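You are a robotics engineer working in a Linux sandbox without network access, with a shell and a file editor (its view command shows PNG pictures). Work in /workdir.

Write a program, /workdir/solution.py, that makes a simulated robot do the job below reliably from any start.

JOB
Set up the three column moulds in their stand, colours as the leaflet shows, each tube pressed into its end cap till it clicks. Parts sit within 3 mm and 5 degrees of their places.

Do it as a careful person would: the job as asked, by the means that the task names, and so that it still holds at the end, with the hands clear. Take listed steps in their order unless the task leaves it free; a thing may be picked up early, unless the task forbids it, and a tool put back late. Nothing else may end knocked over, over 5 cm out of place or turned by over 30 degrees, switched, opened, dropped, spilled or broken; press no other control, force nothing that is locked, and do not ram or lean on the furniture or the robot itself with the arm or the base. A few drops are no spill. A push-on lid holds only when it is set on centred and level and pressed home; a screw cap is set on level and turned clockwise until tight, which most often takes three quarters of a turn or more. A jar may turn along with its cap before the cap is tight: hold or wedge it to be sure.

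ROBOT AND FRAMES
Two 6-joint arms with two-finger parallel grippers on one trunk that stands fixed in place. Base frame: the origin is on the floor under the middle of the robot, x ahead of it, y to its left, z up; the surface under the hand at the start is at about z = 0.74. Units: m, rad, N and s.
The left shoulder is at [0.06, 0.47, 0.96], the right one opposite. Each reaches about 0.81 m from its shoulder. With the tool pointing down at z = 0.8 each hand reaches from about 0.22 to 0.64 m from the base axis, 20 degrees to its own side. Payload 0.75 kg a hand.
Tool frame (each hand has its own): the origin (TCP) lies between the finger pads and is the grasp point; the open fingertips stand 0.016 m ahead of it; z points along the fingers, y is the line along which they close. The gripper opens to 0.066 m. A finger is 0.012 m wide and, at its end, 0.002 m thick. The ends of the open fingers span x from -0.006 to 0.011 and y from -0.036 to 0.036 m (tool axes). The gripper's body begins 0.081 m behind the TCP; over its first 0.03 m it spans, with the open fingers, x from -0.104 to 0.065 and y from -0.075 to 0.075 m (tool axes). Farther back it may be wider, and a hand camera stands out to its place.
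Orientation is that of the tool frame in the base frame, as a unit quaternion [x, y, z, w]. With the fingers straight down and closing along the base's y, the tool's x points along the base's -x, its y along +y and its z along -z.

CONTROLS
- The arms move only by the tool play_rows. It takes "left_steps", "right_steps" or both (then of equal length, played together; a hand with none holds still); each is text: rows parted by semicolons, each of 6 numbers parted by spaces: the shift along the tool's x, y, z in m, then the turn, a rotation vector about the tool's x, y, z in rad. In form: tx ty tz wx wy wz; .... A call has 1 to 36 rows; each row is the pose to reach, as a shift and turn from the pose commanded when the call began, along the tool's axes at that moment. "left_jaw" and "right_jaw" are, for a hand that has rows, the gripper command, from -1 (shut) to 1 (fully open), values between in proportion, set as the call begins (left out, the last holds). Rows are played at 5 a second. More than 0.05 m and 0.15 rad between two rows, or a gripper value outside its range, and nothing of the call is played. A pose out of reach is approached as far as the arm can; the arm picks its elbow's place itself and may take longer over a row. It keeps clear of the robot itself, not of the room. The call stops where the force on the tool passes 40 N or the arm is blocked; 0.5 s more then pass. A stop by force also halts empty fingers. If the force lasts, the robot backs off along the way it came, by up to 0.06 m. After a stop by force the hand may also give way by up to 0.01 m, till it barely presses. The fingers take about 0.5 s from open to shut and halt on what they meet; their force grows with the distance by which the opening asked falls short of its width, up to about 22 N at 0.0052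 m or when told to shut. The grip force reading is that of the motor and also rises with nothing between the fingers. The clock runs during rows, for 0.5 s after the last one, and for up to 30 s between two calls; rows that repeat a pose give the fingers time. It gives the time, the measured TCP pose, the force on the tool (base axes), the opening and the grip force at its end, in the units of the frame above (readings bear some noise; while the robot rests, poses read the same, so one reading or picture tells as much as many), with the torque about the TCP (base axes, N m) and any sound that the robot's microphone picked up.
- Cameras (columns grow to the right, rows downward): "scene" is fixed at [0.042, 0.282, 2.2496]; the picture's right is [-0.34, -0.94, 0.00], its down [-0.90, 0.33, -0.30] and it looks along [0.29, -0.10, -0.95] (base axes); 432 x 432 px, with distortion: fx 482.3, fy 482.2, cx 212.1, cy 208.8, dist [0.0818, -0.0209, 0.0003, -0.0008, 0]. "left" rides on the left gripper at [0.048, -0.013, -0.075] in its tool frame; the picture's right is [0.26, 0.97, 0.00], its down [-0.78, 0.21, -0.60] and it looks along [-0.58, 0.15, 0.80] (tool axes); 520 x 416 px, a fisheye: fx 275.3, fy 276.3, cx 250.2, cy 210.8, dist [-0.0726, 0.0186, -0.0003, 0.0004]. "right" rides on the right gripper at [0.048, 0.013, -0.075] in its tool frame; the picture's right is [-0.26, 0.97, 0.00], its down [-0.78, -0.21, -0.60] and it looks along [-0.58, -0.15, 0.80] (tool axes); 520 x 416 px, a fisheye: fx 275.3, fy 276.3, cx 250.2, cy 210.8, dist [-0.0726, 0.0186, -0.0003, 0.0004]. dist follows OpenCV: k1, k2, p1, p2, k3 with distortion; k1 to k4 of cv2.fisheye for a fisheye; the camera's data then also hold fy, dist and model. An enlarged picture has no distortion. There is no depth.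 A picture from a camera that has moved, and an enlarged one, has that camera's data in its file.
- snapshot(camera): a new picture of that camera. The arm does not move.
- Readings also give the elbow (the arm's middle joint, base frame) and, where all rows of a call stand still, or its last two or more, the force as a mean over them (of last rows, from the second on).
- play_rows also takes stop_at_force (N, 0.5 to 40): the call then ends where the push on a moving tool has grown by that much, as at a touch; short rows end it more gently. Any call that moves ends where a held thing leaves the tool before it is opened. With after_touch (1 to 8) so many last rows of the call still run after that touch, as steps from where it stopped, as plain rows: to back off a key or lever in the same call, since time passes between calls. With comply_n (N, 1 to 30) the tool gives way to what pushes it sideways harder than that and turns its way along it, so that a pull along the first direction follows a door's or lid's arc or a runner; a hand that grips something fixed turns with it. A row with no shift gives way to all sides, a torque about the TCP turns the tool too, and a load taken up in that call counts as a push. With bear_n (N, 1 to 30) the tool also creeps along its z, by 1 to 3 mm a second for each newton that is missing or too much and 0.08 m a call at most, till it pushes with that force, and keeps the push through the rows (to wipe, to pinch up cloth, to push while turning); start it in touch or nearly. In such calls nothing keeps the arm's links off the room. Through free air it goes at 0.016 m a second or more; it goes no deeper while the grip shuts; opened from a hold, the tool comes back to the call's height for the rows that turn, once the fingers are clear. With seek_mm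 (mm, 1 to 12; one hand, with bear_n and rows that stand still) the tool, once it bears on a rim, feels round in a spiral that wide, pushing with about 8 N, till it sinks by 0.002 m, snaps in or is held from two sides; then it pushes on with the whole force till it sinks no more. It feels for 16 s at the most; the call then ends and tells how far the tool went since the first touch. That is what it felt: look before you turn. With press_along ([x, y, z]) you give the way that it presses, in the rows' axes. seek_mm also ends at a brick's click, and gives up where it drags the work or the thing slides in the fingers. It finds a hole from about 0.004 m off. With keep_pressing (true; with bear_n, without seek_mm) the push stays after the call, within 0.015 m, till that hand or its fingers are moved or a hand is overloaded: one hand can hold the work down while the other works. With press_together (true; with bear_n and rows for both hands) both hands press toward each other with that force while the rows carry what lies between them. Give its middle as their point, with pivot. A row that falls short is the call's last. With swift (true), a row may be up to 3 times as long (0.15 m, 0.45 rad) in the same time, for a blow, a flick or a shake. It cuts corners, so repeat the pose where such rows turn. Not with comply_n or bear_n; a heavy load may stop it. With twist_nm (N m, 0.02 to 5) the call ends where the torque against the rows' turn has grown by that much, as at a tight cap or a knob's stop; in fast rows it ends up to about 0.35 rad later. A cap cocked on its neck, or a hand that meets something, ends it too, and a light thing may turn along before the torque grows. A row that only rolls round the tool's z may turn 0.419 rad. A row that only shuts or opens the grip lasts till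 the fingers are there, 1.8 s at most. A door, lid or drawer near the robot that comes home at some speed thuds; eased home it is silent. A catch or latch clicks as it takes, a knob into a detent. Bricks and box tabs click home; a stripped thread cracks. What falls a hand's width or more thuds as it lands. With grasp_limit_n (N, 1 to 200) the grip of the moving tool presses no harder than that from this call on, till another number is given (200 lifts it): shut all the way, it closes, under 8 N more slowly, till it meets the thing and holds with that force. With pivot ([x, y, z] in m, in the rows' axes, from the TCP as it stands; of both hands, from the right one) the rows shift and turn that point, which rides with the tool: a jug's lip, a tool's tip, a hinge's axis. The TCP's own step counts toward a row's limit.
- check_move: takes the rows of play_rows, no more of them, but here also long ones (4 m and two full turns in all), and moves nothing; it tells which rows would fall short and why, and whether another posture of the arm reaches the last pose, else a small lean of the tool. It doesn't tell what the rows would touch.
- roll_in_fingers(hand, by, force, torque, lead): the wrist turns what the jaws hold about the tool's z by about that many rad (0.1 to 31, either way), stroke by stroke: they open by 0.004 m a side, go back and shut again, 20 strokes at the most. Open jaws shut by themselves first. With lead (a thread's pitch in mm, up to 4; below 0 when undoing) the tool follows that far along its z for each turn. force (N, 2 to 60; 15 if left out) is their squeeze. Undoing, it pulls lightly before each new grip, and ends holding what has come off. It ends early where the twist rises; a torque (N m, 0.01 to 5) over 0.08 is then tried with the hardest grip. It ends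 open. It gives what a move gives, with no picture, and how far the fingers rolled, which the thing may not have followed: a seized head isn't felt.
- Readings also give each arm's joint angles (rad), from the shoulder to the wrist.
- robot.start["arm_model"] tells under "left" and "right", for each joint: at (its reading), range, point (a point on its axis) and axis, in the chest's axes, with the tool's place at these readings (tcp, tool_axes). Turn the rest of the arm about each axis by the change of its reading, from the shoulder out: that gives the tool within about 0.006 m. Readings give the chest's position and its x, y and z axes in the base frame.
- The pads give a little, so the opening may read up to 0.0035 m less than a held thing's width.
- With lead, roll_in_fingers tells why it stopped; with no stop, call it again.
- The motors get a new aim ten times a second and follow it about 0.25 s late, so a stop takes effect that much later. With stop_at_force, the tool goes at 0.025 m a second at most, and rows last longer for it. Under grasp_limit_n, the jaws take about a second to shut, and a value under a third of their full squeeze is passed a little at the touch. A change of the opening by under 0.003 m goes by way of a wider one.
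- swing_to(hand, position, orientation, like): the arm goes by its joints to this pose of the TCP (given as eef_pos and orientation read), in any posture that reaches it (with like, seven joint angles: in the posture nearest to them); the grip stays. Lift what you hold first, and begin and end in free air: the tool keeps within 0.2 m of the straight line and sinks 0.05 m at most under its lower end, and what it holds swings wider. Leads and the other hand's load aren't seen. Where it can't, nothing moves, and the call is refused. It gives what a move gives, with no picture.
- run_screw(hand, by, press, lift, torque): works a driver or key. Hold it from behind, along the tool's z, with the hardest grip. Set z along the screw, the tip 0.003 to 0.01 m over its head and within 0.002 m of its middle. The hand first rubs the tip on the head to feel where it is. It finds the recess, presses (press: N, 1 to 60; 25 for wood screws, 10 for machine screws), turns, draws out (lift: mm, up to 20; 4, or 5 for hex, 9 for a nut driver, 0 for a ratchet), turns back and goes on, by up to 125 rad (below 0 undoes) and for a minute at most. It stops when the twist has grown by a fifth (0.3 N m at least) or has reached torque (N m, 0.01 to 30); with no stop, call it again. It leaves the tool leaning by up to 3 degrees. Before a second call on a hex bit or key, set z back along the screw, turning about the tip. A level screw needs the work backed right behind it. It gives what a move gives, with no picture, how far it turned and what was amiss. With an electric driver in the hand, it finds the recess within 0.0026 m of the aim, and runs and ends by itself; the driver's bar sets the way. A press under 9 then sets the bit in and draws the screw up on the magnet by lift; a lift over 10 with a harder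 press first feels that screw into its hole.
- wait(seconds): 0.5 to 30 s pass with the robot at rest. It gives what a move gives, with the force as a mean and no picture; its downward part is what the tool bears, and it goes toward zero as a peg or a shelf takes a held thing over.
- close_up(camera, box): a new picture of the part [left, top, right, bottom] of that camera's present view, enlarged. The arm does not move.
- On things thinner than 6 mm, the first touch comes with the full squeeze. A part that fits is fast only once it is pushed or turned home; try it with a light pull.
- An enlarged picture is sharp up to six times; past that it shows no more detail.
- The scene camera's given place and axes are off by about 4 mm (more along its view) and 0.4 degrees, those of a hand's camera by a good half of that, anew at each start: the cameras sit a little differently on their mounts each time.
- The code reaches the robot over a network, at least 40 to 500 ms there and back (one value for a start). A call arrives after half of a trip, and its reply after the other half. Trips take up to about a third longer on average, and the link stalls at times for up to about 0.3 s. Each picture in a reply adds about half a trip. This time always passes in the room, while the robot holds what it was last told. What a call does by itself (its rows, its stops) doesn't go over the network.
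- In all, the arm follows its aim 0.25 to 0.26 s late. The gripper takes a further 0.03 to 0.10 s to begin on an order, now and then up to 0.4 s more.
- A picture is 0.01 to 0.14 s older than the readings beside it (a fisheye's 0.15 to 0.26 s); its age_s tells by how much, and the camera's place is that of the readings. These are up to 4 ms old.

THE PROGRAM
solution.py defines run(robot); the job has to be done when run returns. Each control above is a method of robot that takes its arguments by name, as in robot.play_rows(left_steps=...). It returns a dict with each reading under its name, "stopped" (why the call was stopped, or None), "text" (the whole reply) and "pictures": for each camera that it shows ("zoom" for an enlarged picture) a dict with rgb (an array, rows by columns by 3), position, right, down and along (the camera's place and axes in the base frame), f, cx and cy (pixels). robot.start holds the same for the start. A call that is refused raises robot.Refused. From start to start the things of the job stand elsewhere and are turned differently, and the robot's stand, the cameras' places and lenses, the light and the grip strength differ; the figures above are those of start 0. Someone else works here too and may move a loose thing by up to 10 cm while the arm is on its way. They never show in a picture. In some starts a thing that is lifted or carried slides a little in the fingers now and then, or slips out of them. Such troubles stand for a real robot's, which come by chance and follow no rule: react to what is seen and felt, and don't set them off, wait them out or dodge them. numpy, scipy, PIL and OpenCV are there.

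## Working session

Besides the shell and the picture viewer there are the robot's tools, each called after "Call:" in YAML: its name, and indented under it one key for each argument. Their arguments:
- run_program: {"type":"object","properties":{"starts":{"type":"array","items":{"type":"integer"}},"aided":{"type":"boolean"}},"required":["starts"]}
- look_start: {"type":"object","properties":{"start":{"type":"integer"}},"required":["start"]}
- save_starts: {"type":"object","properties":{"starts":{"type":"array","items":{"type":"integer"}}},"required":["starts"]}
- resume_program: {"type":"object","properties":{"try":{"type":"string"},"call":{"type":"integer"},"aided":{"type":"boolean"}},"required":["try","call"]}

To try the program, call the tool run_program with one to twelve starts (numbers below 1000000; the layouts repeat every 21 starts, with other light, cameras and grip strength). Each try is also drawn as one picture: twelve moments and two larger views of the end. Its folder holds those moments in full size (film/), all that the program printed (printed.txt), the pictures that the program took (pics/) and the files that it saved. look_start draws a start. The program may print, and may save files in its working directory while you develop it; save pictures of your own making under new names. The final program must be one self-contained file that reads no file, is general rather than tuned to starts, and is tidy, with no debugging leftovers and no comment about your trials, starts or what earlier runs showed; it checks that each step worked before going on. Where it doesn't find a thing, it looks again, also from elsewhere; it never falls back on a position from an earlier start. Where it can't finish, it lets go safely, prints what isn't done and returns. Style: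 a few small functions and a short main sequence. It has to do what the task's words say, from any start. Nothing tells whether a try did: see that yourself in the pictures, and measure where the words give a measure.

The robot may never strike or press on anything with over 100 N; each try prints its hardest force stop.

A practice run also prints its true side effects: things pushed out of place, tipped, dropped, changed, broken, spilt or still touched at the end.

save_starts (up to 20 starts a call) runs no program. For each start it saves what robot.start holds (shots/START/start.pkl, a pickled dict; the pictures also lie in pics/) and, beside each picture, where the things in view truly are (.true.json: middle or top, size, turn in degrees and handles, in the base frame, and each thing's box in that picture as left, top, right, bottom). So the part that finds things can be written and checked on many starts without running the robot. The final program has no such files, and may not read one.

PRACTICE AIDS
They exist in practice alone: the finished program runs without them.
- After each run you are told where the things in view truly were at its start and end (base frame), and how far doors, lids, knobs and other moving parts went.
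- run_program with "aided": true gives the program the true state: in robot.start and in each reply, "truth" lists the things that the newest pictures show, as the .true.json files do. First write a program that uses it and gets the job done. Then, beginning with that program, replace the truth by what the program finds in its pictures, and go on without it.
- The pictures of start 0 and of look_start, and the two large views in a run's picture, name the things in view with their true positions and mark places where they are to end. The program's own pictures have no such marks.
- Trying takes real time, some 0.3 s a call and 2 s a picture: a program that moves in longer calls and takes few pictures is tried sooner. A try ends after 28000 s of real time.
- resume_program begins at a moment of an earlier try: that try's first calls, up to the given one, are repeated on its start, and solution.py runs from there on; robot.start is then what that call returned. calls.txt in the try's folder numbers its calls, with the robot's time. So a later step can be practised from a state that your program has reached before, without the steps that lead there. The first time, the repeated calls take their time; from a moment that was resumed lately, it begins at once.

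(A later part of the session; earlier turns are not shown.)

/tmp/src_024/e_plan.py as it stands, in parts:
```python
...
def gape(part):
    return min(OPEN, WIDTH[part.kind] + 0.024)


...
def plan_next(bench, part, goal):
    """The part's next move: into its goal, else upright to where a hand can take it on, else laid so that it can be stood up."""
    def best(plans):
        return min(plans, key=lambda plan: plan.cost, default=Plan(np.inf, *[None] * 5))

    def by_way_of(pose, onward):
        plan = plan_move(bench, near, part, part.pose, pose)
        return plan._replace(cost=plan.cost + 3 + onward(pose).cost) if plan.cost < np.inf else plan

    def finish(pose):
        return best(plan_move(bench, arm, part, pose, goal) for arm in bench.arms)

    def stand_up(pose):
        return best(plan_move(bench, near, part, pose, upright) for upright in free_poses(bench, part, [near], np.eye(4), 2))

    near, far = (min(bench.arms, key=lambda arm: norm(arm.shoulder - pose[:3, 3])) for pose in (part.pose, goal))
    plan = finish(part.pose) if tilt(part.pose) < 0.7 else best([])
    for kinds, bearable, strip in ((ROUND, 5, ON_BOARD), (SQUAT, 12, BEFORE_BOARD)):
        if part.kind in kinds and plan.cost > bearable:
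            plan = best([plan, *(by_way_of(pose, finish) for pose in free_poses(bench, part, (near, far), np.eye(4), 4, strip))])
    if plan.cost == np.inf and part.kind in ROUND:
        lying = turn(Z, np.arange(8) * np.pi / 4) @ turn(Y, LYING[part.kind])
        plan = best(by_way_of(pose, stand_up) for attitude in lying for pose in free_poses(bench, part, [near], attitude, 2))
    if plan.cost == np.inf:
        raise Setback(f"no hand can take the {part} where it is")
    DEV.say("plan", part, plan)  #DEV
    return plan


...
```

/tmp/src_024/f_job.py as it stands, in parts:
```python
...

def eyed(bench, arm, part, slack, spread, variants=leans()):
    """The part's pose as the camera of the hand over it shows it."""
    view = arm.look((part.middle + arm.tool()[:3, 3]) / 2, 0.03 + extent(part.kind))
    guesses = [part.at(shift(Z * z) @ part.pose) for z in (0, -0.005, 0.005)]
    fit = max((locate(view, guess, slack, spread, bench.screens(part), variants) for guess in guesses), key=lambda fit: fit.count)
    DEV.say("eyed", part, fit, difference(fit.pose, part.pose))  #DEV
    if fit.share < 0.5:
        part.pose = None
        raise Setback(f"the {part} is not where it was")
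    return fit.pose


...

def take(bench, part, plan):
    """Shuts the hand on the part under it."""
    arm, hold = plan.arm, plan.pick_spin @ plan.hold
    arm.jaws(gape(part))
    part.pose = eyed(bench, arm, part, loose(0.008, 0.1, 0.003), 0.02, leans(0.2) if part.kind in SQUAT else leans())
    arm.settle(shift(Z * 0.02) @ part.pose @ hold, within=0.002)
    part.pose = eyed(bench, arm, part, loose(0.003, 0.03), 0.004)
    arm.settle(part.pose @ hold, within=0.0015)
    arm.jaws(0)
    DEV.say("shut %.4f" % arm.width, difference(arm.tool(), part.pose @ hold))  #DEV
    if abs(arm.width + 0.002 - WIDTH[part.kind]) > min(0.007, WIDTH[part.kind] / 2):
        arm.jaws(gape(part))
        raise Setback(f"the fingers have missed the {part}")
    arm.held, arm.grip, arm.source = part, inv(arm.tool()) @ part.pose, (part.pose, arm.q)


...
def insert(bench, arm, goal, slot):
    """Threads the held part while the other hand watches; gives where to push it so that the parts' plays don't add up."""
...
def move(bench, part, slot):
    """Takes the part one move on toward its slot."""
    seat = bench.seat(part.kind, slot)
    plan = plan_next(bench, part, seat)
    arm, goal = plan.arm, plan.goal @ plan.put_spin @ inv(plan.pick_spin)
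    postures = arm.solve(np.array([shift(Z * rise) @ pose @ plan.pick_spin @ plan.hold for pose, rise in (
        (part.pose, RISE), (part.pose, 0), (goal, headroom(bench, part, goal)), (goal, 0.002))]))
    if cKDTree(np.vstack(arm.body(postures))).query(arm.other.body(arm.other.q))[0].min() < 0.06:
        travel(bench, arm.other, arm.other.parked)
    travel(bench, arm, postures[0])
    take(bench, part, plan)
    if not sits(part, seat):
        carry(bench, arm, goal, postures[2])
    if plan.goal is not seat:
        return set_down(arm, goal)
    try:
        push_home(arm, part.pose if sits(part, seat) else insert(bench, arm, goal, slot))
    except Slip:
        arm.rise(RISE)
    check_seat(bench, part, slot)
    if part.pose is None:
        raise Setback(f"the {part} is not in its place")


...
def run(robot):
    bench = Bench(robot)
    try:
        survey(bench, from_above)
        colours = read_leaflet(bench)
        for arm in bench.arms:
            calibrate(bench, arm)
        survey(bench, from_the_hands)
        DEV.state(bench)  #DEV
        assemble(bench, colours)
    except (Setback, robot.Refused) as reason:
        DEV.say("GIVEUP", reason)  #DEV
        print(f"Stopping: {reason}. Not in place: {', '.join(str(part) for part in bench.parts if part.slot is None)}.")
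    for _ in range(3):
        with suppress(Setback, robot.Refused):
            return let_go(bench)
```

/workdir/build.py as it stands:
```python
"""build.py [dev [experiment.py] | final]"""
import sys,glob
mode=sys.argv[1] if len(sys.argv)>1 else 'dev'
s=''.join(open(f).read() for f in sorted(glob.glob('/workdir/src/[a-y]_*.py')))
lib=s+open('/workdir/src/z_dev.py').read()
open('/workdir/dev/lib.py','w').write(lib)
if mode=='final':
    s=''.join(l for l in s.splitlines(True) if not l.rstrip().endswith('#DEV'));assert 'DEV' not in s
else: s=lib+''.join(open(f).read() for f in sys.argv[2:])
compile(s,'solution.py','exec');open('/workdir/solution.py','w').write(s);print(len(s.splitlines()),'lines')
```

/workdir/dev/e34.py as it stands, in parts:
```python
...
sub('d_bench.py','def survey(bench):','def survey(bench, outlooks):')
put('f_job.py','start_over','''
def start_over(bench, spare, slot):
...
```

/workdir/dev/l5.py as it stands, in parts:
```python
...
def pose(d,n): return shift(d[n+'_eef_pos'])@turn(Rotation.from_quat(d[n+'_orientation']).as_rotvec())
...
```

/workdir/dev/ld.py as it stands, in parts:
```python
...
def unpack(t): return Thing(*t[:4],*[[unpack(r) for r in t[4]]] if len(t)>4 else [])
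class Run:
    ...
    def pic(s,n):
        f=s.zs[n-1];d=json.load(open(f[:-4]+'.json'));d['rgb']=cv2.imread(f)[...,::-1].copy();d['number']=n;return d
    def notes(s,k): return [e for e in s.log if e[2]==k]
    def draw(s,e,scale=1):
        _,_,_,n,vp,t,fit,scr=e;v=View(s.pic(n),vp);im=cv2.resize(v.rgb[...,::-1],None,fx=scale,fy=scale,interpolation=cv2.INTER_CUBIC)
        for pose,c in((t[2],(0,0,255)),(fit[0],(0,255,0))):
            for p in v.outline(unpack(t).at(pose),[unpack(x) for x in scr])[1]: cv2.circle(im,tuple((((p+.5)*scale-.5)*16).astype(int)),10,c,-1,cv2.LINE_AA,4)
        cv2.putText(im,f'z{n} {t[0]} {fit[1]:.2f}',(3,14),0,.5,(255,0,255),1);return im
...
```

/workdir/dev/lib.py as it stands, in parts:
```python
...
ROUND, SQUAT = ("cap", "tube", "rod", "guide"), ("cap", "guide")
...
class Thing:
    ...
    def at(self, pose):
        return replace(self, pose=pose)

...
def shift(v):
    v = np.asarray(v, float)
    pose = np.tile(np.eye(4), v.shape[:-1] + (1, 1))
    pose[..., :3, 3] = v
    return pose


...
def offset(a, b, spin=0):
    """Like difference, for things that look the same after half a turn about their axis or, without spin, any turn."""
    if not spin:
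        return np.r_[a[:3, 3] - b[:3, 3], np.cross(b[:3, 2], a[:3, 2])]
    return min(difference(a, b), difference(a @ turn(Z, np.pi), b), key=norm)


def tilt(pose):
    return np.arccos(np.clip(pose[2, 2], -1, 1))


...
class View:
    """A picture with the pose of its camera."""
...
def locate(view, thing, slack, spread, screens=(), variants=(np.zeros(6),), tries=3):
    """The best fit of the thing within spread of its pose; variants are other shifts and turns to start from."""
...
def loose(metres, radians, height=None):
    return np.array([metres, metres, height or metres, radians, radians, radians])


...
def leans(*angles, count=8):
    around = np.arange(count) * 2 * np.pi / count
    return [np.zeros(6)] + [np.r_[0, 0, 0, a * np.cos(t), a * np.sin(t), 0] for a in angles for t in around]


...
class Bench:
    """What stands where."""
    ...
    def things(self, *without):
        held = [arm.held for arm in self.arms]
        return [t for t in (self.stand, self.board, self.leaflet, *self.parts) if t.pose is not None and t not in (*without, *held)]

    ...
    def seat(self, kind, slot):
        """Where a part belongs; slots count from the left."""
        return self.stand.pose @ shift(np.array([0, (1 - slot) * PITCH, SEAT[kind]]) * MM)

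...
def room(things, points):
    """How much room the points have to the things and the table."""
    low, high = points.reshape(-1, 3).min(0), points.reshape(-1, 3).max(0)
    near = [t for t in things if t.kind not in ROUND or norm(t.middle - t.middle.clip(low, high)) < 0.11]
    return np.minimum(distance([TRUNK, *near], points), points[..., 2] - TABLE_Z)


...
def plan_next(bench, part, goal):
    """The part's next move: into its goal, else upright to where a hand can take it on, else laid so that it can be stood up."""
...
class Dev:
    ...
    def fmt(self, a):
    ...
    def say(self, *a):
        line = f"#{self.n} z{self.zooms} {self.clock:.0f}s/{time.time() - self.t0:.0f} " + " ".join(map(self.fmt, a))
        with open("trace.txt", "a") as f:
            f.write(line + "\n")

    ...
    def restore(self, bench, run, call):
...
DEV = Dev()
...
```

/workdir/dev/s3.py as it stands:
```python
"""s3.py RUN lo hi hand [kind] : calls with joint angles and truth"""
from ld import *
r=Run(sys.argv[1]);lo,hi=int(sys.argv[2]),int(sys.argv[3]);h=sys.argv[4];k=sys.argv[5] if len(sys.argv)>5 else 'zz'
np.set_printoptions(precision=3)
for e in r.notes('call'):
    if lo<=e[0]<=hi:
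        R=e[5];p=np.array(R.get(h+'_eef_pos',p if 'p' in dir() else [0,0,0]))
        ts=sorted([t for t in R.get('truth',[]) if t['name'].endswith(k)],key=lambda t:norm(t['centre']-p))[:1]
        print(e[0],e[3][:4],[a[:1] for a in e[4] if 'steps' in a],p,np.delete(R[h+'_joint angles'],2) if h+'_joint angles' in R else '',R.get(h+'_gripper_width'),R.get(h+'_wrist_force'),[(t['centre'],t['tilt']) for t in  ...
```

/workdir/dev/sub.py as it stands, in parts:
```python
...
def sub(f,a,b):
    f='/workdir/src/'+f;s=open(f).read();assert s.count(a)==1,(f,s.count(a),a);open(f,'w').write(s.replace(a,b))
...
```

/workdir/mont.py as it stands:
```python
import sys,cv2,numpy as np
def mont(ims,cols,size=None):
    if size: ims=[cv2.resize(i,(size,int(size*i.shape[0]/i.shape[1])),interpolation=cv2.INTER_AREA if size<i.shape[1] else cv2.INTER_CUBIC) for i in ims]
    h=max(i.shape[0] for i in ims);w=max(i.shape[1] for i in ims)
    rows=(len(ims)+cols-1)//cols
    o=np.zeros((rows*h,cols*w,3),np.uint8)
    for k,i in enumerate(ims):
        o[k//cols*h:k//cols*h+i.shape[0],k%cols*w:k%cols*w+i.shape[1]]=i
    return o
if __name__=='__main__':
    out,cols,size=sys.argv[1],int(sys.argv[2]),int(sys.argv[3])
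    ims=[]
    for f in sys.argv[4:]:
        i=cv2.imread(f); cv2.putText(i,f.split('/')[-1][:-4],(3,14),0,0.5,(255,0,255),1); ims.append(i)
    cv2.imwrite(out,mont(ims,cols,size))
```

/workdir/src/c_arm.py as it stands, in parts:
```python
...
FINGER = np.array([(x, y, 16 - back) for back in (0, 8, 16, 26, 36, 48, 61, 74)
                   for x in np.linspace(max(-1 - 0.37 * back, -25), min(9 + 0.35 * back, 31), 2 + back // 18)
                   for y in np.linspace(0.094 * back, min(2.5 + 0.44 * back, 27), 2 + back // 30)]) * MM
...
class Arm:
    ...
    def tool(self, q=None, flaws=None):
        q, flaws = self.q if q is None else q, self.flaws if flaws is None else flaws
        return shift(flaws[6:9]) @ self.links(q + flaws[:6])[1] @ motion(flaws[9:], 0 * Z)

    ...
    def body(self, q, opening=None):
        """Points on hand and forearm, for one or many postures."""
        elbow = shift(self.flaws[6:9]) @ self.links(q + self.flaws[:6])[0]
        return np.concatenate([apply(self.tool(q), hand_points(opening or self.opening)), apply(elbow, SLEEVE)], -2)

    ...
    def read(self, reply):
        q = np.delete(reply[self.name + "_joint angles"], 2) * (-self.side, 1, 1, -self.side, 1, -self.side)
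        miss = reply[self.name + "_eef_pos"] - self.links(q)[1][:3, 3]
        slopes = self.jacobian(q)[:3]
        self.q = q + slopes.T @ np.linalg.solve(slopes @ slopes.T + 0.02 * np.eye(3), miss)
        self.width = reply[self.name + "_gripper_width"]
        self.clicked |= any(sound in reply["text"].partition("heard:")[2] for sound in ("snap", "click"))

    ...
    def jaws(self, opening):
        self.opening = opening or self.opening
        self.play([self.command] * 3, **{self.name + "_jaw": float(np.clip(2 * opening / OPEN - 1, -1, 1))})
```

```bash
cd /workdir/dev && export OMP_NUM_THREADS=1 && python3 s3.py 024_start148 306 316 right rod | cut -c1-220; python3 - <<'E'
from ld import *
r=Run('024_start148')
for e in r.notes('call'):
    if 309<=e[0]<=311: print(e[0],{k:(v.count(';')+1 if 'steps' in k else v) for k,v in e[4].items()},e[5]['text'][-400:])
E
python3 ld.py 024_start148 2 420 139 140; cp /tmp/m.png /tmp/m1.png;  python3 ld.py 024_start146 2 420 56 57; cp /tmp/m.png /tmp/m2.png; python3 ld.py 024_start147 2 420 79 80; cp /tmp/m.png /tmp/m3.png; python3 -c "
import cv2,numpy as np
cv2.imwrite('/tmp/m.png',np.vstack([cv2.imread(f'/tmp/m{i}.png') for i in (1,2,3)]))"
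```

```text
306 clos [] [0 0 0]  None None [([0.594, -0.138, 0.824], 0)]
307 play ['r'] [ 0.66  -0.419  0.876] [ 0.087  0.695  1.192 -0.01   0.85   0.166] 0.032 [-1.7, 0.1, -0.6] [([0.657, -0.415, 0.815], 0)]
308 play ['r'] [ 0.66  -0.418  0.877] [ 0.087  0.693  1.19  -0.003  0.852  0.161] 0.0065 [-1.9, -0.2, 0.8] [([0.657, -0.415, 0.815], 0)]
309 play ['r'] [ 0.661 -0.418  0.918] [ 0.087  0.656  1.115 -0.002  0.962  0.152] 0.0065 [4.0, -0.1, 0.3] [([0.659, -0.415, 0.857], 0)]
310 play ['r'] [ 0.366 -0.041  0.929] [ 0.953  0.374  1.555 -0.002  0.796  0.15 ] 0.0 [-0.5, -0.3, -0.9] [([0.363, -0.036, 0.824], 0)]
311 play ['r'] [ 0.366 -0.041  0.93 ] [ 0.951  0.374  1.555 -0.007  0.798  0.161] 0.032 [-0.6, -1.3, -1.1] [([0.363, -0.036, 0.824], 0)]
312 play ['r'] [ 0.367 -0.042  0.935] [ 0.951  0.367  1.55  -0.012  0.805  0.164] 0.032 [0.5, 0.8, -0.2] [([0.363, -0.036, 0.824], 0)]
313 play ['r'] [ 0.09  -0.718  1.097] [-1.452 -0.449  1.892  0.003  1.553 -0.007] 0.032 [1.1, -2.9, 1.5] [([0.363, -0.036, 0.824], 0)]
314 play ['r'] [ 0.09  -0.718  1.097] [-1.45  -0.449  1.892  0.002  1.552 -0.005] 0.032 [0.1, -2.9, 1.7] [([0.363, -0.036, 0.824], 0)]
315 play ['l'] [ 0.09  -0.718  1.097] [-1.45  -0.45   1.894  0.002  1.552 -0.005] 0.032 [0.1, -2.3, 2.5] [([0.363, -0.036, 0.824], 0)]
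316 play ['l'] [ 0.09  -0.718  1.096] [-1.449 -0.45   1.897  0.     1.552 -0.005] 0.032 [0.0, -1.3, 0.4] [([0.363, -0.036, 0.824], 0)]
309 {'right_steps': 7} , 0.202]
right_wrist_force: [4.0, -0.1, 0.3]
right_moment: [-0.06, 0.08, 0.0]
right_gripper_width: 0.0065
right_gripper_force: 32.7
right_joint angles: [0.087, 0.656, 0.0, 1.115, -0.002, 0.962, 0.152]
right_elbow: [0.2889, -0.45, 1.162]
right joints allow a turn about the tool's z of: [2.793, -3.142]
chest position: [0.0, 0.0, 0.9601]
chest axes: [[1.0, 0.0, 0.0], [0.0, 1.0, 0.0], [0.0, 0.0, 1.0]]
310 {'right_steps': 21} , 0.177]
right_wrist_force: [-0.5, -0.3, -0.9]
right_moment: [0.05, -0.05, 0.03]
right_gripper_width: 0.0
right_gripper_force: 26.0
right_joint angles: [0.953, 0.374, 0.0, 1.555, -0.002, 0.796, 0.15]
right_elbow: [0.1562, -0.336, 1.217]
right joints allow a turn about the tool's z of: [2.793, -3.142]
chest position: [0.0, 0.0, 0.9601]
chest axes: [[1.0, 0.0, 0.0], [0.0, 1.0, 0.0], [0.0, 0.0, 1.0]]
311 {'right_steps': 3, 'right_jaw': -0.030303030303030276} 1.1]
right_mean force: [-0.76, -0.86, -1.04]
right_moment: [0.09, -0.05, 0.0]
right_gripper_width: 0.032
right_gripper_force: 0.1
right_joint angles: [0.951, 0.374, 0.0, 1.555, -0.007, 0.798, 0.161]
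right_elbow: [0.1559, -0.3361, 1.218]
right joints allow a turn about the tool's z of: [2.793, -3.142]
chest position: [0.0, 0.0, 0.9601]
chest axes: [[1.0, 0.0, 0.0], [0.0, 1.0, 0.0], [0.0, 0.0, 1.0]]
```

View /tmp/m.png

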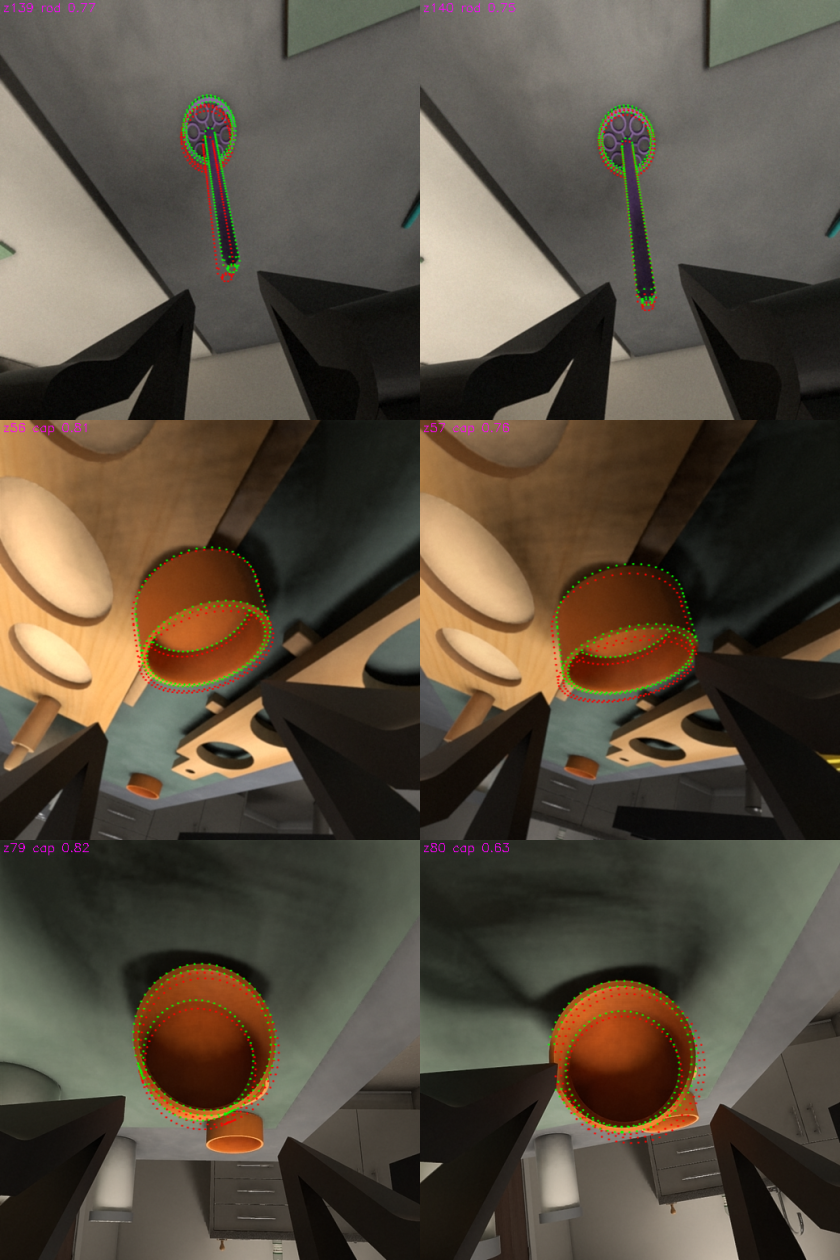

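```bash
cd /workdir/dev && export OMP_NUM_THREADS=1 && python3 ld.py 024_start146 2 520 161 172; cp /tmp/m.png /tmp/m1.png;  python3 ld.py 024_start150 2 520 113 124; cp /tmp/m.png /tmp/m2.png; python3 ld.py 024_start151 2 520 98 110; cp /tmp/m.png /tmp/m3.png; python3 -c "
import cv2,numpy as np
cv2.imwrite('/tmp/m.png',np.vstack([cv2.imread(f'/tmp/m{i}.png') for i in (1,2,3)]))"; cd ..; for s in 146 150 151; do echo == $s; awk '/DROP wooden yoke/{f=1} f' runs/024_start$s/trace.txt | grep -i "yoke\|REPLY\|SETBACK\|shut" | grep -v "    try" | cut -c1-170 | head -30; done
```

```text
== 146
#290 z154 714s/930 DROP wooden yoke 7 11 (521.2 56.0 915.2 t0.1)
#294 z154 721s/934 SETBACK the wooden yoke has left the fingers
#303 z161 730s/971 inspect wooden yoke fit[(490.5 60.1 767.9 t3.4) s0.73 n261]
#313 z171 730s/1014 plan wooden yoke plan[1.9 left h17 lean40 goal (553.7 22.0 817.2 t0.0)]
#317 z172 775s/1023 eyed wooden yoke fit[(485.7 63.5 759.5 t0.5) s0.39 n20] <-4.8 3.3 -8.4|-0.5 2.9 0.1>
#317 z172 775s/1023 SETBACK the wooden yoke is not where it was
#326 z179 787s/1056 inspect wooden yoke fit[(490.6 60.2 767.5 t3.4) s0.74 n266]
#336 z189 787s/1109 plan wooden yoke plan[2.1 left h12 lean-40 goal (553.7 22.0 817.2 t0.0)]
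#340 z190 833s/1119 eyed wooden yoke fit[(493.2 61.4 767.7 t16.4) s0.58 n46] <2.6 1.2 0.2|-2.1 -13.0 -0.5>
#342 z191 836s/1124 eyed wooden yoke fit[(496.6 61.4 765.5 t25.0) s0.80 n98] <3.4 -0.1 -2.3|0.5 -8.6 0.1>
#343 z191 839s/1131 REPLY play_rows stopped in row 4 (left hand): the force on the tool passed its limit at 46 N (the readings are from after the stop); the commanded pos
#343 z191 839s/1131 SETBACK the left arm was stopped in row 4 (left hand): the force on the tool passed its limit at 46 N (the readings are from after the stop); the comm
#353 z198 854s/1185 inspect wooden yoke fit[(491.0 60.4 766.4 t3.7) s0.75 n271]
#363 z208 854s/1251 plan wooden yoke plan[2.4 left h17 lean32 goal (553.7 22.0 817.2 t0.0)]
#367 z209 898s/1283 eyed wooden yoke fit[(493.2 61.4 759.6 t9.8) s0.31 n-8] <2.2 1.0 -6.8|0.1 -6.0 0.1>
#367 z209 898s/1283 SETBACK the wooden yoke is not where it was
#376 z216 910s/1336 inspect wooden yoke fit[(490.7 60.2 767.2 t3.5) s0.74 n263]
#386 z226 910s/1405 plan wooden yoke plan[1.8 left h17 lean32 goal (553.7 22.0 817.2 t0.0)]
#390 z227 956s/1415 eyed wooden yoke fit[(485.2 62.2 761.3 t0.9) s0.30 n-11] <-5.5 2.0 -5.9|-0.0 2.9 -0.5>
#390 z227 956s/1415 SETBACK the wooden yoke is not where it was
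#399 z234 968s/1464 inspect wooden yoke fit[(491.0 60.4 766.4 t3.9) s0.74 n266]
#409 z244 968s/1528 plan wooden yoke plan[2.0 left h12 lean-40 goal (553.7 22.0 817.2 t0.0)]
#413 z245 1017s/1538 eyed wooden yoke fit[(493.3 61.3 768.4 t16.9) s0.65 n60] <2.3 1.0 2.0|-2.1 -13.0 -0.4>
#416 z246 1022s/1544 eyed wooden yoke fit[(496.4 61.2 766.0 t26.0) s0.80 n110] <3.1 -0.1 -2.4|0.4 -9.2 -0.3>
#417 z246 1025s/1546 REPLY play_rows stopped in row 4 (left hand): the force on the tool passed its limit at 60 N (the readings are from after the stop); the commanded po
#417 z246 1025s/1546 SETBACK the left arm was stopped in row 4 (left hand): the force on the tool passed its limit at 60 N (the readings are from after the stop); the com
#427 z253 1040s/1597 inspect wooden yoke fit[(491.1 60.4 766.3 t3.8) s0.74 n266]
#437 z263 1040s/1667 plan wooden yoke plan[2.0 left h17 lean40 goal (553.7 22.0 817.2 t0.0)]
#441 z264 1088s/1678 eyed wooden yoke fit[(486.2 63.0 759.5 t0.3) s0.37 n13] <-4.8 2.7 -6.8|-0.7 3.5 -0.2>
#441 z264 1088s/1678 SETBACK the wooden yoke is not where it was
== 150
#204 z105 542s/651 DROP wooden yoke 9 11 (552.3 27.8 877.6 t0.3)
#208 z105 550s/655 SETBACK the wooden yoke has left the fingers
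#218 z112 561s/686 inspect wooden yoke fit[None s0.00 n0]
#219 z113 561s/694 inspect wooden yoke fit[(497.8 27.8 765.9 t11.2) s0.80 n301]
#229 z123 561s/788 plan wooden yoke plan[1.7 left h17 lean40 goal (562.1 18.1 817.2 t0.0)]
#233 z124 620s/796 eyed wooden yoke fit[(498.4 27.5 761.2 t12.3) s0.29 n-13] <0.7 -0.3 -4.7|0.5 -1.1 0.7>
#233 z124 620s/796 SETBACK the wooden yoke is not where it was
#243 z131 634s/826 inspect wooden yoke fit[None s0.00 n0]
#244 z132 634s/835 inspect wooden yoke fit[(497.8 27.7 765.5 t11.0) s0.81 n304]
#254 z142 634s/878 plan wooden yoke plan[2.6 left h13 lean-32 goal (562.1 18.1 817.2 t0.0)]
#258 z143 687s/889 eyed wooden yoke fit[(501.1 27.6 763.6 t25.4) s0.96 n124] <3.3 -0.1 -1.9|-0.6 -14.4 -0.3>
#260 z144 690s/892 eyed wooden yoke fit[(501.2 27.5 763.9 t25.5) s0.95 n134] <0.1 -0.2 0.3|-0.1 -0.1 -0.1>
#264 z144 699s/902 REPLY play_rows stopped in row 4 (left hand): the force on the tool passed its limit at 41 N (the readings are from after the stop); the commanded pose
#264 z144 699s/902 SETBACK the left arm was stopped in row 4 (left hand): the force on the tool passed its limit at 41 N (the readings are from after the stop); the comma
#274 z151 715s/928 inspect wooden yoke fit[None s0.00 n0]
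#275 z152 715s/933 inspect wooden yoke fit[(497.8 27.6 765.7 t11.4) s0.81 n305]
#285 z162 715s/1008 plan wooden yoke plan[2.0 left h17 lean32 goal (562.1 18.1 817.2 t0.0)]
#289 z163 772s/1016 eyed wooden yoke fit[(499.6 27.7 760.5 t12.6) s0.37 n12] <1.8 0.1 -5.2|0.8 -1.2 0.7>
#289 z163 772s/1016 SETBACK the wooden yoke is not where it was
#298 z170 784s/1057 inspect wooden yoke fit[(564.8 160.8 794.1 t15.6) s0.14 n22]
#299 z171 784s/1062 inspect wooden yoke fit[(497.6 27.7 765.8 t10.9) s0.81 n303]
#309 z181 784s/1111 plan wooden yoke plan[2.2 left h13 lean-32 goal (562.1 18.1 817.2 t0.0)]
#313 z182 837s/1122 eyed wooden yoke fit[(501.4 27.7 763.2 t24.8) s0.97 n124] <3.8 0.0 -2.6|-0.7 -13.9 -0.2>
#316 z183 842s/1127 eyed wooden yoke fit[(501.3 27.4 763.7 t25.5) s0.95 n126] <-0.1 -0.3 0.5|-0.1 -0.7 -0.2>
#319 z183 848s/1136 REPLY play_rows stopped in row 4 (left hand): the force on the tool passed its limit at 44 N (the readings are from after the stop); the commanded pos
#319 z183 848s/1136 SETBACK the left arm was stopped in row 4 (left hand): the force on the tool passed its limit at 44 N (the readings are from after the stop); the comm
#329 z190 864s/1189 inspect wooden yoke fit[None s0.00 n0]
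#330 z191 864s/1204 inspect wooden yoke fit[(497.6 27.7 766.4 t11.5) s0.81 n303]
#340 z201 864s/1266 plan wooden yoke plan[2.2 left h17 lean32 goal (562.1 18.1 817.2 t0.0)]
#344 z202 914s/1296 eyed wooden yoke fit[(501.2 27.5 766.1 t20.5) s0.37 n14] <3.5 -0.2 -0.4|-0.8 -9.1 -0.8>
== 151
#184 z91 473s/666 DROP wooden yoke 9 11 (544.7 29.2 877.9 t0.2)
#188 z91 480s/671 SETBACK the wooden yoke has left the fingers
#197 z98 489s/711 inspect wooden yoke fit[(492.4 34.6 765.5 t12.5) s0.74 n261]
#208 z109 489s/809 plan wooden yoke plan[2.2 left h17 lean32 goal (554.0 20.9 817.2 t0.0)]
#212 z110 544s/818 eyed wooden yoke fit[(493.3 33.4 760.7 t15.4) s0.44 n40] <0.9 -1.2 -4.8|0.5 -2.8 0.4>
#212 z110 544s/818 SETBACK the wooden yoke is not where it was
#221 z117 556s/855 inspect wooden yoke fit[(492.3 34.7 765.9 t12.7) s0.73 n259]
#232 z128 556s/916 plan wooden yoke plan[2.1 left h17 lean32 goal (554.0 20.9 817.2 t0.0)]
#236 z129 610s/922 eyed wooden yoke fit[(493.2 33.3 760.8 t15.4) s0.42 n33] <0.9 -1.4 -5.1|0.3 -2.7 0.4>
#236 z129 610s/922 SETBACK the wooden yoke is not where it was
#245 z136 622s/967 inspect wooden yoke fit[(492.2 34.8 766.1 t12.5) s0.73 n256]
#256 z147 622s/1044 plan wooden yoke plan[2.0 left h17 lean40 goal (554.0 20.9 817.2 t0.0)]
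#260 z148 675s/1052 eyed wooden yoke fit[(492.2 33.4 760.7 t15.1) s0.35 n7] <0.1 -1.4 -5.4|-0.0 -2.6 0.3>
#260 z148 675s/1052 SETBACK the wooden yoke is not where it was
#270 z155 688s/1091 inspect wooden yoke fit[(492.3 34.7 765.9 t12.8) s0.74 n261]
#281 z166 688s/1177 plan wooden yoke plan[2.2 left h17 lean32 goal (554.0 20.9 817.2 t0.0)]
#285 z167 739s/1201 eyed wooden yoke fit[(492.8 33.3 760.9 t14.9) s0.42 n40] <0.4 -1.4 -5.0|0.2 -2.1 0.3>
#285 z167 739s/1201 SETBACK the wooden yoke is not where it was
#294 z174 751s/1254 inspect wooden yoke fit[(492.2 34.8 765.9 t12.4) s0.74 n262]
#305 z185 751s/1353 plan wooden yoke plan[2.7 left h17 lean40 goal (554.0 20.9 817.2 t0.0)]
#309 z186 804s/1363 eyed wooden yoke fit[(496.4 34.6 768.8 t17.2) s0.35 n8] <4.2 -0.2 2.9|-0.5 -4.9 0.0>
#309 z186 804s/1363 SETBACK the wooden yoke is not where it was
#319 z193 817s/1427 inspect wooden yoke fit[(492.1 34.8 766.3 t12.6) s0.74 n261]
#330 z204 817s/1555 plan wooden yoke plan[2.3 left h17 lean32 goal (554.0 20.9 817.2 t0.0)]
#334 z205 879s/1565 eyed wooden yoke fit[(493.4 33.3 760.7 t15.8) s0.42 n36] <1.3 -1.5 -5.6|0.2 -3.2 0.3>
#334 z205 879s/1565 SETBACK the wooden yoke is not where it was
#343 z212 891s/1617 inspect wooden yoke fit[(492.2 34.7 765.9 t12.4) s0.74 n262]
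#354 z223 891s/1742 plan wooden yoke plan[2.3 left h13 lean-32 goal (554.0 20.9 817.2 t0.0)]
#358 z224 957s/1752 eyed wooden yoke fit[(492.2 34.0 769.0 t15.8) s0.57 n45] <-0.1 -0.7 3.1|-1.4 -3.4 -0.3>
#360 z225 959s/1756 eyed wooden yoke fit[(495.6 33.9 765.7 t27.0) s0.89 n135] <3.4 -0.1 -3.3|0.5 -11.2 -0.0>
```

View /tmp/m.png

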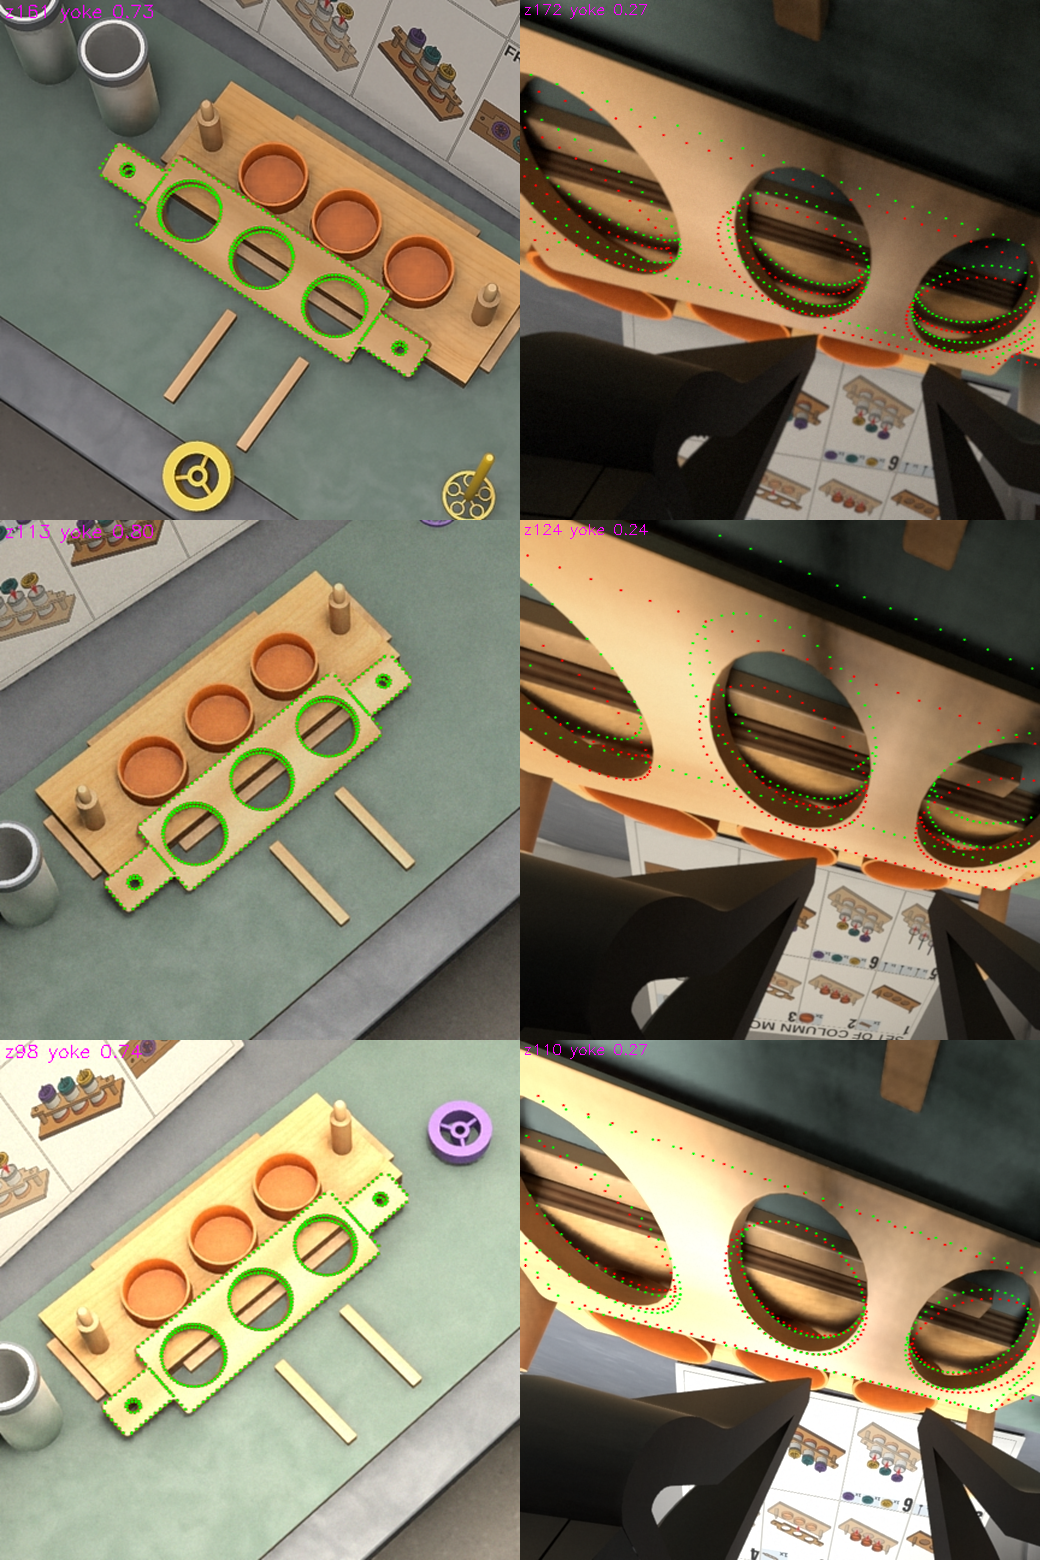

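```bash
cd /workdir && export OMP_NUM_THREADS=1 && python3 - <<'E'
import sys; sys.path.insert(0,'dev')
from sub import *
sub('f_job.py','''def eyed(bench''','''def doubts(part):
    """The turns by which a view from afar may have mistaken the part."""
    if part.kind == "yoke":
        return [np.r_[0, 0, 0, angle * part.pose[:3, 1]] for angle in np.arange(-0.8, 0.81, 0.1)]
    return leans(0.2) if part.kind in SQUAT else leans()


def eyed(bench''')
sub('f_job.py','''    arm.jaws(gape(part))
    part.pose = eyed(bench, arm, part, loose(0.008, 0.1, 0.003), 0.02, leans(0.2) if part.kind in SQUAT else leans())
''','')
sub('f_job.py','''    take(bench, part, plan)
''','''    arm.jaws(gape(part))
    planned, part.pose = part.pose, eyed(bench, arm, part, loose(0.008, 0.1, 0.003), 0.02, doubts(part))
    if norm(offset(part.pose, planned)[3:]) > 0.12:
        return
    take(bench, part, plan)
''')
sub('f_job.py','''"""Takes the part one move on toward its slot."""''','''"""Takes the part one move on toward its slot, unless a close look at it calls for another plan."""''')
sub('e_plan.py','''if tilt(part.pose) < 0.7 else''','''if tilt(part.pose) < 0.7 or part.kind == "yoke" else''')
E
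python3 build.py dev; cd dev; cat > e1.py <<'E'
"""offline first-eyed test: e1.py RUN:zoom ..."""
from ld import *
ims=[]
for a in sys.argv[1:]:
    name,z=a.split(':');r=Run(name);z=int(z)
    e=[e for e in r.notes('fit') if e[3]==z][0];view=View(r.pic(z),e[4]);part=unpack(e[5]);scr=[unpack(x) for x in e[7]]
    t=time.time()
    guesses=[part.at(shift(Z*k)@part.pose) for k in (0,-.005,.005)]
    fit=max((locate(view,g,loose(0.008, 0.1, 0.003),0.02,scr,doubts(part)) for g in guesses),key=lambda f:f.count)
    print(a,DEV.fmt(part.pose),DEV.fmt(fit),'%.1fs'%(time.time()-t))
    ims.append(r.draw(e[:6]+(tuple(fit),e[7])))
cv2.imwrite('/tmp/m.png',mont(ims,4,360))
E
python3 e1.py 024_start146:{172,190,209,227,264} 024_start150:{124,143,163,202} 024_start151:{110,129,148,167,186,205,224}
```

```text
1427 lines
024_start146:172 (490.5 60.1 767.9 t3.4) fit[(497.0 61.8 765.3 t28.9) s0.93 n260] 1.3s
024_start146:190 (490.6 60.2 767.5 t3.4) fit[(496.9 61.4 765.0 t28.2) s0.90 n110] 1.3s
024_start146:209 (491.0 60.4 766.4 t3.7) fit[(496.9 61.8 765.2 t29.2) s0.88 n254] 1.5s
024_start146:227 (490.7 60.2 767.2 t3.5) fit[(496.7 61.9 764.9 t29.2) s0.89 n256] 1.4s
024_start146:264 (491.1 60.4 766.3 t3.8) fit[(497.2 61.7 765.4 t29.0) s0.90 n266] 1.4s
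024_start150:124 (497.8 27.8 765.9 t11.2) fit[(502.3 27.5 765.0 t25.8) s0.91 n210] 1.2s
024_start150:143 (497.8 27.7 765.5 t11.0) fit[(501.1 27.6 763.7 t25.5) s0.96 n124] 1.4s
024_start150:163 (497.8 27.6 765.7 t11.4) fit[(502.3 27.5 764.5 t25.8) s0.92 n228] 1.4s
024_start150:202 (497.6 27.7 766.4 t11.5) fit[(502.4 27.4 764.9 t25.8) s0.91 n232] 1.3s
024_start151:110 (492.4 34.6 765.5 t12.5) fit[(495.4 33.3 765.3 t28.6) s0.94 n267] 1.5s
024_start151:129 (492.3 34.7 765.9 t12.7) fit[(495.4 33.1 765.4 t28.6) s0.94 n255] 1.4s
024_start151:148 (492.2 34.8 766.1 t12.5) fit[(495.4 32.9 765.3 t28.6) s0.89 n286] 1.5s
024_start151:167 (492.3 34.7 765.9 t12.8) fit[(495.4 33.1 765.3 t28.5) s0.88 n271] 1.5s
024_start151:186 (492.2 34.8 765.9 t12.4) fit[(495.3 33.0 765.4 t28.6) s0.92 n242] 1.3s
024_start151:205 (492.1 34.8 766.3 t12.6) fit[(495.2 33.0 765.5 t28.6) s0.93 n277] 1.4s
024_start151:224 (492.2 34.7 765.9 t12.4) fit[(495.8 34.0 766.1 t28.1) s0.92 n114] 1.4s
```

```bash
cd /workdir/dev && export OMP_NUM_THREADS=1 && cat p1.py | head -30; cat > p2.py <<'E'
from ld import *
def bench_at(name,call):
    r=Run(name)
    class R: pass
    R.start=pickle.load(open(r.dir+'/start.pkl','rb'))
    b=Bench(R);DEV.restore(b,r.dir.split('/')[-1],call);return r,b
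if __name__=='__main__':
  for name,call,z,stop in (('024_start146',336,191,343),('024_start150',254,144,264)):
    r,b=bench_at(name,call);y=b.parts[0]
    y.pose=max([e for e in r.notes('fit') if e[3]==z],key=lambda e:e[6][2])[6][0]
    a=b.arms[0]
    for e in r.notes('call'):
        if stop-4<=e[0]<=stop and e[3]=='play_rows':
            a.read(e[5]);pts=a.body(a.q,gape(y));g=room(b.things(y),pts);k=g.argmin()
            print(e[0],a.q.round(2).tolist(),DEV.fmt(a.tool()),'min gap %.1f'%(g[k]*1000),k,2*len(FINGER),len(pts),(pts[k]*1000),e[5]['left_wrist_force'])
    for i in range(3):
        b.setbacks=i
        print(DEV.fmt(plan_next(b,y,b.seat('yoke',1))))
E
python3 p2.py
```

```text
from fake import *
for n in map(int,sys.argv[1:]):
    f=Fake.__new__(Fake);f.start=pickle.load(open(f'/workdir/runs/012_start{n}/start.pkl','rb'));b=Bench(f)
    b.camera,ps=pickle.load(open(f'/tmp/w/survey{n}.pkl','rb'))
    for t,p in zip((b.stand,b.board,b.leaflet,*b.parts),ps): t.pose=p
    o=f'{n}:';t0=time.time()
    for kind in SEAT:
        for slot in ((1,) if kind=='yoke' else (2,1,0) if kind in('cap','tube') else (0,1,2)):
            part=min((p for p in b.parts if p.kind==kind and p.slot is None and (p.colour not in PAINTS or p.colour==PAINTS[slot])),key=lambda p:norm(p.middle-b.stand.middle))
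            o+=f' {kind}{slot}'
            for k in range(4):
                seat=b.seat(kind,slot)
                try: plan=plan_next(b,part,seat)
                except Setback as e: o+=' FAIL';break
                z=plan.hold[:3,2];o+=f'[{plan.arm.name[0]}{plan.cost:.1f} h{plan.hold[2,3]*1000:.0f} {np.degrees(np.arctan2(z[0],-z[2])):.0f}]'
                if plan.goal is seat:
                    top=headroom(b,part,seat);postures = plan.arm.solve(np.array([shift(Z * rise) @ pose @ plan.hold for pose, rises in ((part.pose @ plan.pick_spin, (RISE, 0)), (plan.goal @ plan.put_spin, (top, 0.002, top - 0.018))) for rise in rises]))
                    p0=part.pose;part.pose=None;w=plan.arm.other;q=best_vantage(b,w,part.at(shift(Z*(top-.014))@seat),postures[2:]);part.pose=p0
                    e=(w.tool(q)@w.mount)[:3,3]-seat[:3,3]-Z*top;o+="NOVIEW"*(q is w.parked)
                    break
                part.pose=plan.goal
            part.pose,part.slot=seat,slot
    print(o,'%.0fs'%(time.time()-t0))
339 [-0.94, 0.71, 1.53, 1.09, 0.72, 1.45] (482.3 95.4 820.0 t136.4) min gap 40.5 1 172 712 [492.7  70.1 807.5] [1.5, -1.2, -0.4]
341 [-0.98, 0.78, 1.63, 1.61, 0.76, 0.9] (483.4 97.1 797.7 t123.5) min gap 9.8 396 172 712 [338.3 122.  758.8] [0.6, -0.2, 0.9]
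343 [-1.02, 0.83, 1.63, 1.77, 0.86, 0.81] (482.2 87.5 800.1 t116.1) min gap -4.3 396 172 712 [344.7 121.5 744.3] [-1.7, 1.4, 5.9]
plan[4.1 left h17 lean32 goal (553.7 22.0 817.2 t0.0)]
plan[4.6 left h17 lean32 goal (553.7 22.0 817.2 t0.0)]
plan[4.2 left h17 lean32 goal (553.7 22.0 817.2 t0.0)]
261 [-1.0, 0.88, 1.49, 1.49, 0.82, 1.0] (489.6 56.5 786.1 t121.6) min gap -3.3 396 172 712 [346.8  87.3 743.3] [-5.4, 4.6, 15.8]
262 [-1.0, 0.88, 1.49, 1.5, 0.82, 0.99] (489.5 57.2 786.2 t121.6) min gap -3.3 396 172 712 [346.6  87.2 743.3] [-5.0, 5.3, 18.8]
263 [-1.0, 0.88, 1.49, 1.49, 0.82, 0.99] (489.8 58.6 785.7 t121.7) min gap -3.1 396 172 712 [346.4  86.8 743.1] [-9.6, 10.5, 23.1]
264 [-1.0, 0.88, 1.49, 1.49, 0.82, 0.99] (489.4 57.8 786.0 t121.7) min gap -3.4 396 172 712 [346.3  87.3 743.4] [-2.0, 2.0, 2.8]
plan[3.5 left h17 lean32 goal (562.1 18.1 817.2 t0.0)]
plan[4.0 left h17 lean32 goal (562.1 18.1 817.2 t0.0)]
plan[3.5 left h17 lean32 goal (562.1 18.1 817.2 t0.0)]
```

```bash
cd /workdir && cat dev/xr.py; grep -h "GIVEUP\|Traceback" runs/01[89]*/trace.txt runs/02*/trace.txt | cut -c1-160; python3 - <<'E'
import sys; sys.path.insert(0,'dev')
from sub import *
sub('f_job.py','''    except (Setback, robot.Refused) as reason:''','''    except Exception as reason:''')
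sub('f_job.py','''DEV.say("GIVEUP", reason)''','''DEV.say("GIVEUP", reason, traceback.format_exc())''')
E
grep -n STATE runs/024_start146/trace.txt | sed -n 14,22p; echo "024_start146 313" > dev/resume.txt; python3 build.py dev dev/xr.py
```

```text
def experiment(robot):
    run, call = open("/workdir/dev/resume.txt").read().split()
    bench = resumed(robot, run, int(call))
    kind = next(k for k in SEAT if any(p.kind == k and p.slot is None for p in bench.parts))
    lost = next(p for p in bench.parts if p.kind == kind and p.pose is None)
    left = sum(p.middle[1] - bench.stand.middle[1] for p in bench.parts if p.kind == kind and p.pose is not None and p.slot is None)
    slot = PAINTS.index(lost.colour) if lost.colour in PAINTS else 1 if kind == "yoke" else next(s for s in (2, 1, 0) if all(p.slot != s for p in bench.parts if p.kind == kind))
    for s in [slot] + [s for s in (2, 1, 0) if s < slot and kind in ("cap", "tube")]:
        install(bench, [p for p in bench.parts if str(p) == str(lost) and p.slot is None], s)
#836 z627 1177s/2057 GIVEUP the white tube could not be put into its place
#917 z678 1536s/2302 GIVEUP the white tube could not be put into its place
#1567 z1329 2328s/3447 GIVEUP the orange cap could not be put into its place
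#524 z345 1310s/2553 GIVEUP the white tube could not be put into its place
#531 z252 1364s/1708 GIVEUP the teal rod could not be put into its place
#483 z299 1158s/1845 GIVEUP the wooden yoke could not be put into its place
#421 z259 1080s/1732 GIVEUP the wooden yoke could not be put into its place
#383 z243 978s/1863 GIVEUP the wooden yoke could not be put into its place
405:#294 z154 721s/934 STATE
449:#313 z171 730s/1014 STATE
454:#317 z172 775s/1023 STATE
498:#336 z189 787s/1109 STATE
505:#343 z191 839s/1131 STATE
549:#363 z208 854s/1251 STATE
554:#367 z209 898s/1283 STATE
598:#386 z226 910s/1405 STATE
603:#390 z227 956s/1415 STATE
1438 lines
```

```bash
cd /workdir && sed -i 's/    lost = next(p for p in bench.parts if p.kind == kind and p.pose is None)/    lost = min((p for p in bench.parts if p.kind == kind and p.slot is None), key=lambda p: p.pose is not None)/' dev/xr.py && python3 build.py dev dev/xr.py
```

```text
1438 lines
```

Call:
resume_program:
  try: "024_start146"
  call: 313
  aided: true

```text
start 146: the program ran to its end; ended at 832 s after 28 calls; force stops 0; side effects: none; picture: runs/025_start146/film.png
truly, at the start (base frame, m): yoke middle [0.397, 0.02, 0.765], turned -90.0 degrees; end cap middle [0.397, 0.235, 0.761], turned -90.0 degrees; pull-through rod middle [0.445, -0.274, 0.824], turned -117.0 degrees; rod guide middle [0.336, -0.277, 0.759], turned 72.0 degrees; end cap middle [0.397, 0.321, 0.761], turned -90.0 degrees; pull-through rod middle [0.54, -0.256, 0.824], turned -98.0 degrees; rod guide middle [0.47, -0.402, 0.759], turned -120.0 degrees; end cap middle [0.494, 0.543, 0.752], turned 120.0 degrees; pull-through rod middle [0.424, -0.188, 0.824], turned 98.0 degrees; rod guide middle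 [0.315, -0.002, 0.755], turned 9.0 degrees; mould tube middle [0.542, 0.235, 0.804], turned 90.0 degrees; mould tube middle [0.542, 0.321, 0.804], turned 90.0 degrees; mould tube middle [0.537, 0.44, 0.804], turned -141.0 degrees; column mould board middle [0.482, 0.02, 0.749], turned -90.0 degrees; column stand middle [0.552, 0.02, 0.793], turned -90.0 degrees
truly, at the end (base frame, m): yoke middle [0.552, 0.019, 0.823], turned -90.0 degrees; end cap middle [0.552, -0.052, 0.771], turned -69.0 degrees; pull-through rod middle [0.445, -0.274, 0.824], turned -118.0 degrees; rod guide middle [0.336, -0.277, 0.759], turned 72.0 degrees; end cap middle [0.553, 0.019, 0.771], turned -133.0 degrees; pull-through rod middle [0.54, -0.256, 0.824], turned -98.0 degrees; rod guide middle [0.47, -0.402, 0.759], turned -120.0 degrees; end cap middle [0.552, 0.092, 0.771], turned -101.0 degrees; pull-through rod middle [0.424, -0.188, 0.824], turned 98.0 degrees; rod guide middle [0.315, -0.002, 0.755], turned 9.0 degrees; mould tube middle [0.542, 0.235, 0.804], turned 90.0 degrees; mould tube middle [0.542, 0.321, 0.804], turned 90.0 degrees; mould tube middle [0.537, 0.44, 0.804], turned -141.0 degrees; column stand middle [0.552, 0.02, 0.793], turned -90.0 degrees; column mould board middle [0.482, 0.02, 0.749], turned -90.0 degrees; leaflet middle [0.753, 0.082, 0.873], turned -92.0 degrees
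```

```bash
cd /workdir && python3 build.py dev && rm -rf /tmp/src_026 && cp -r src /tmp/src_026
```

```text
1427 lines
```

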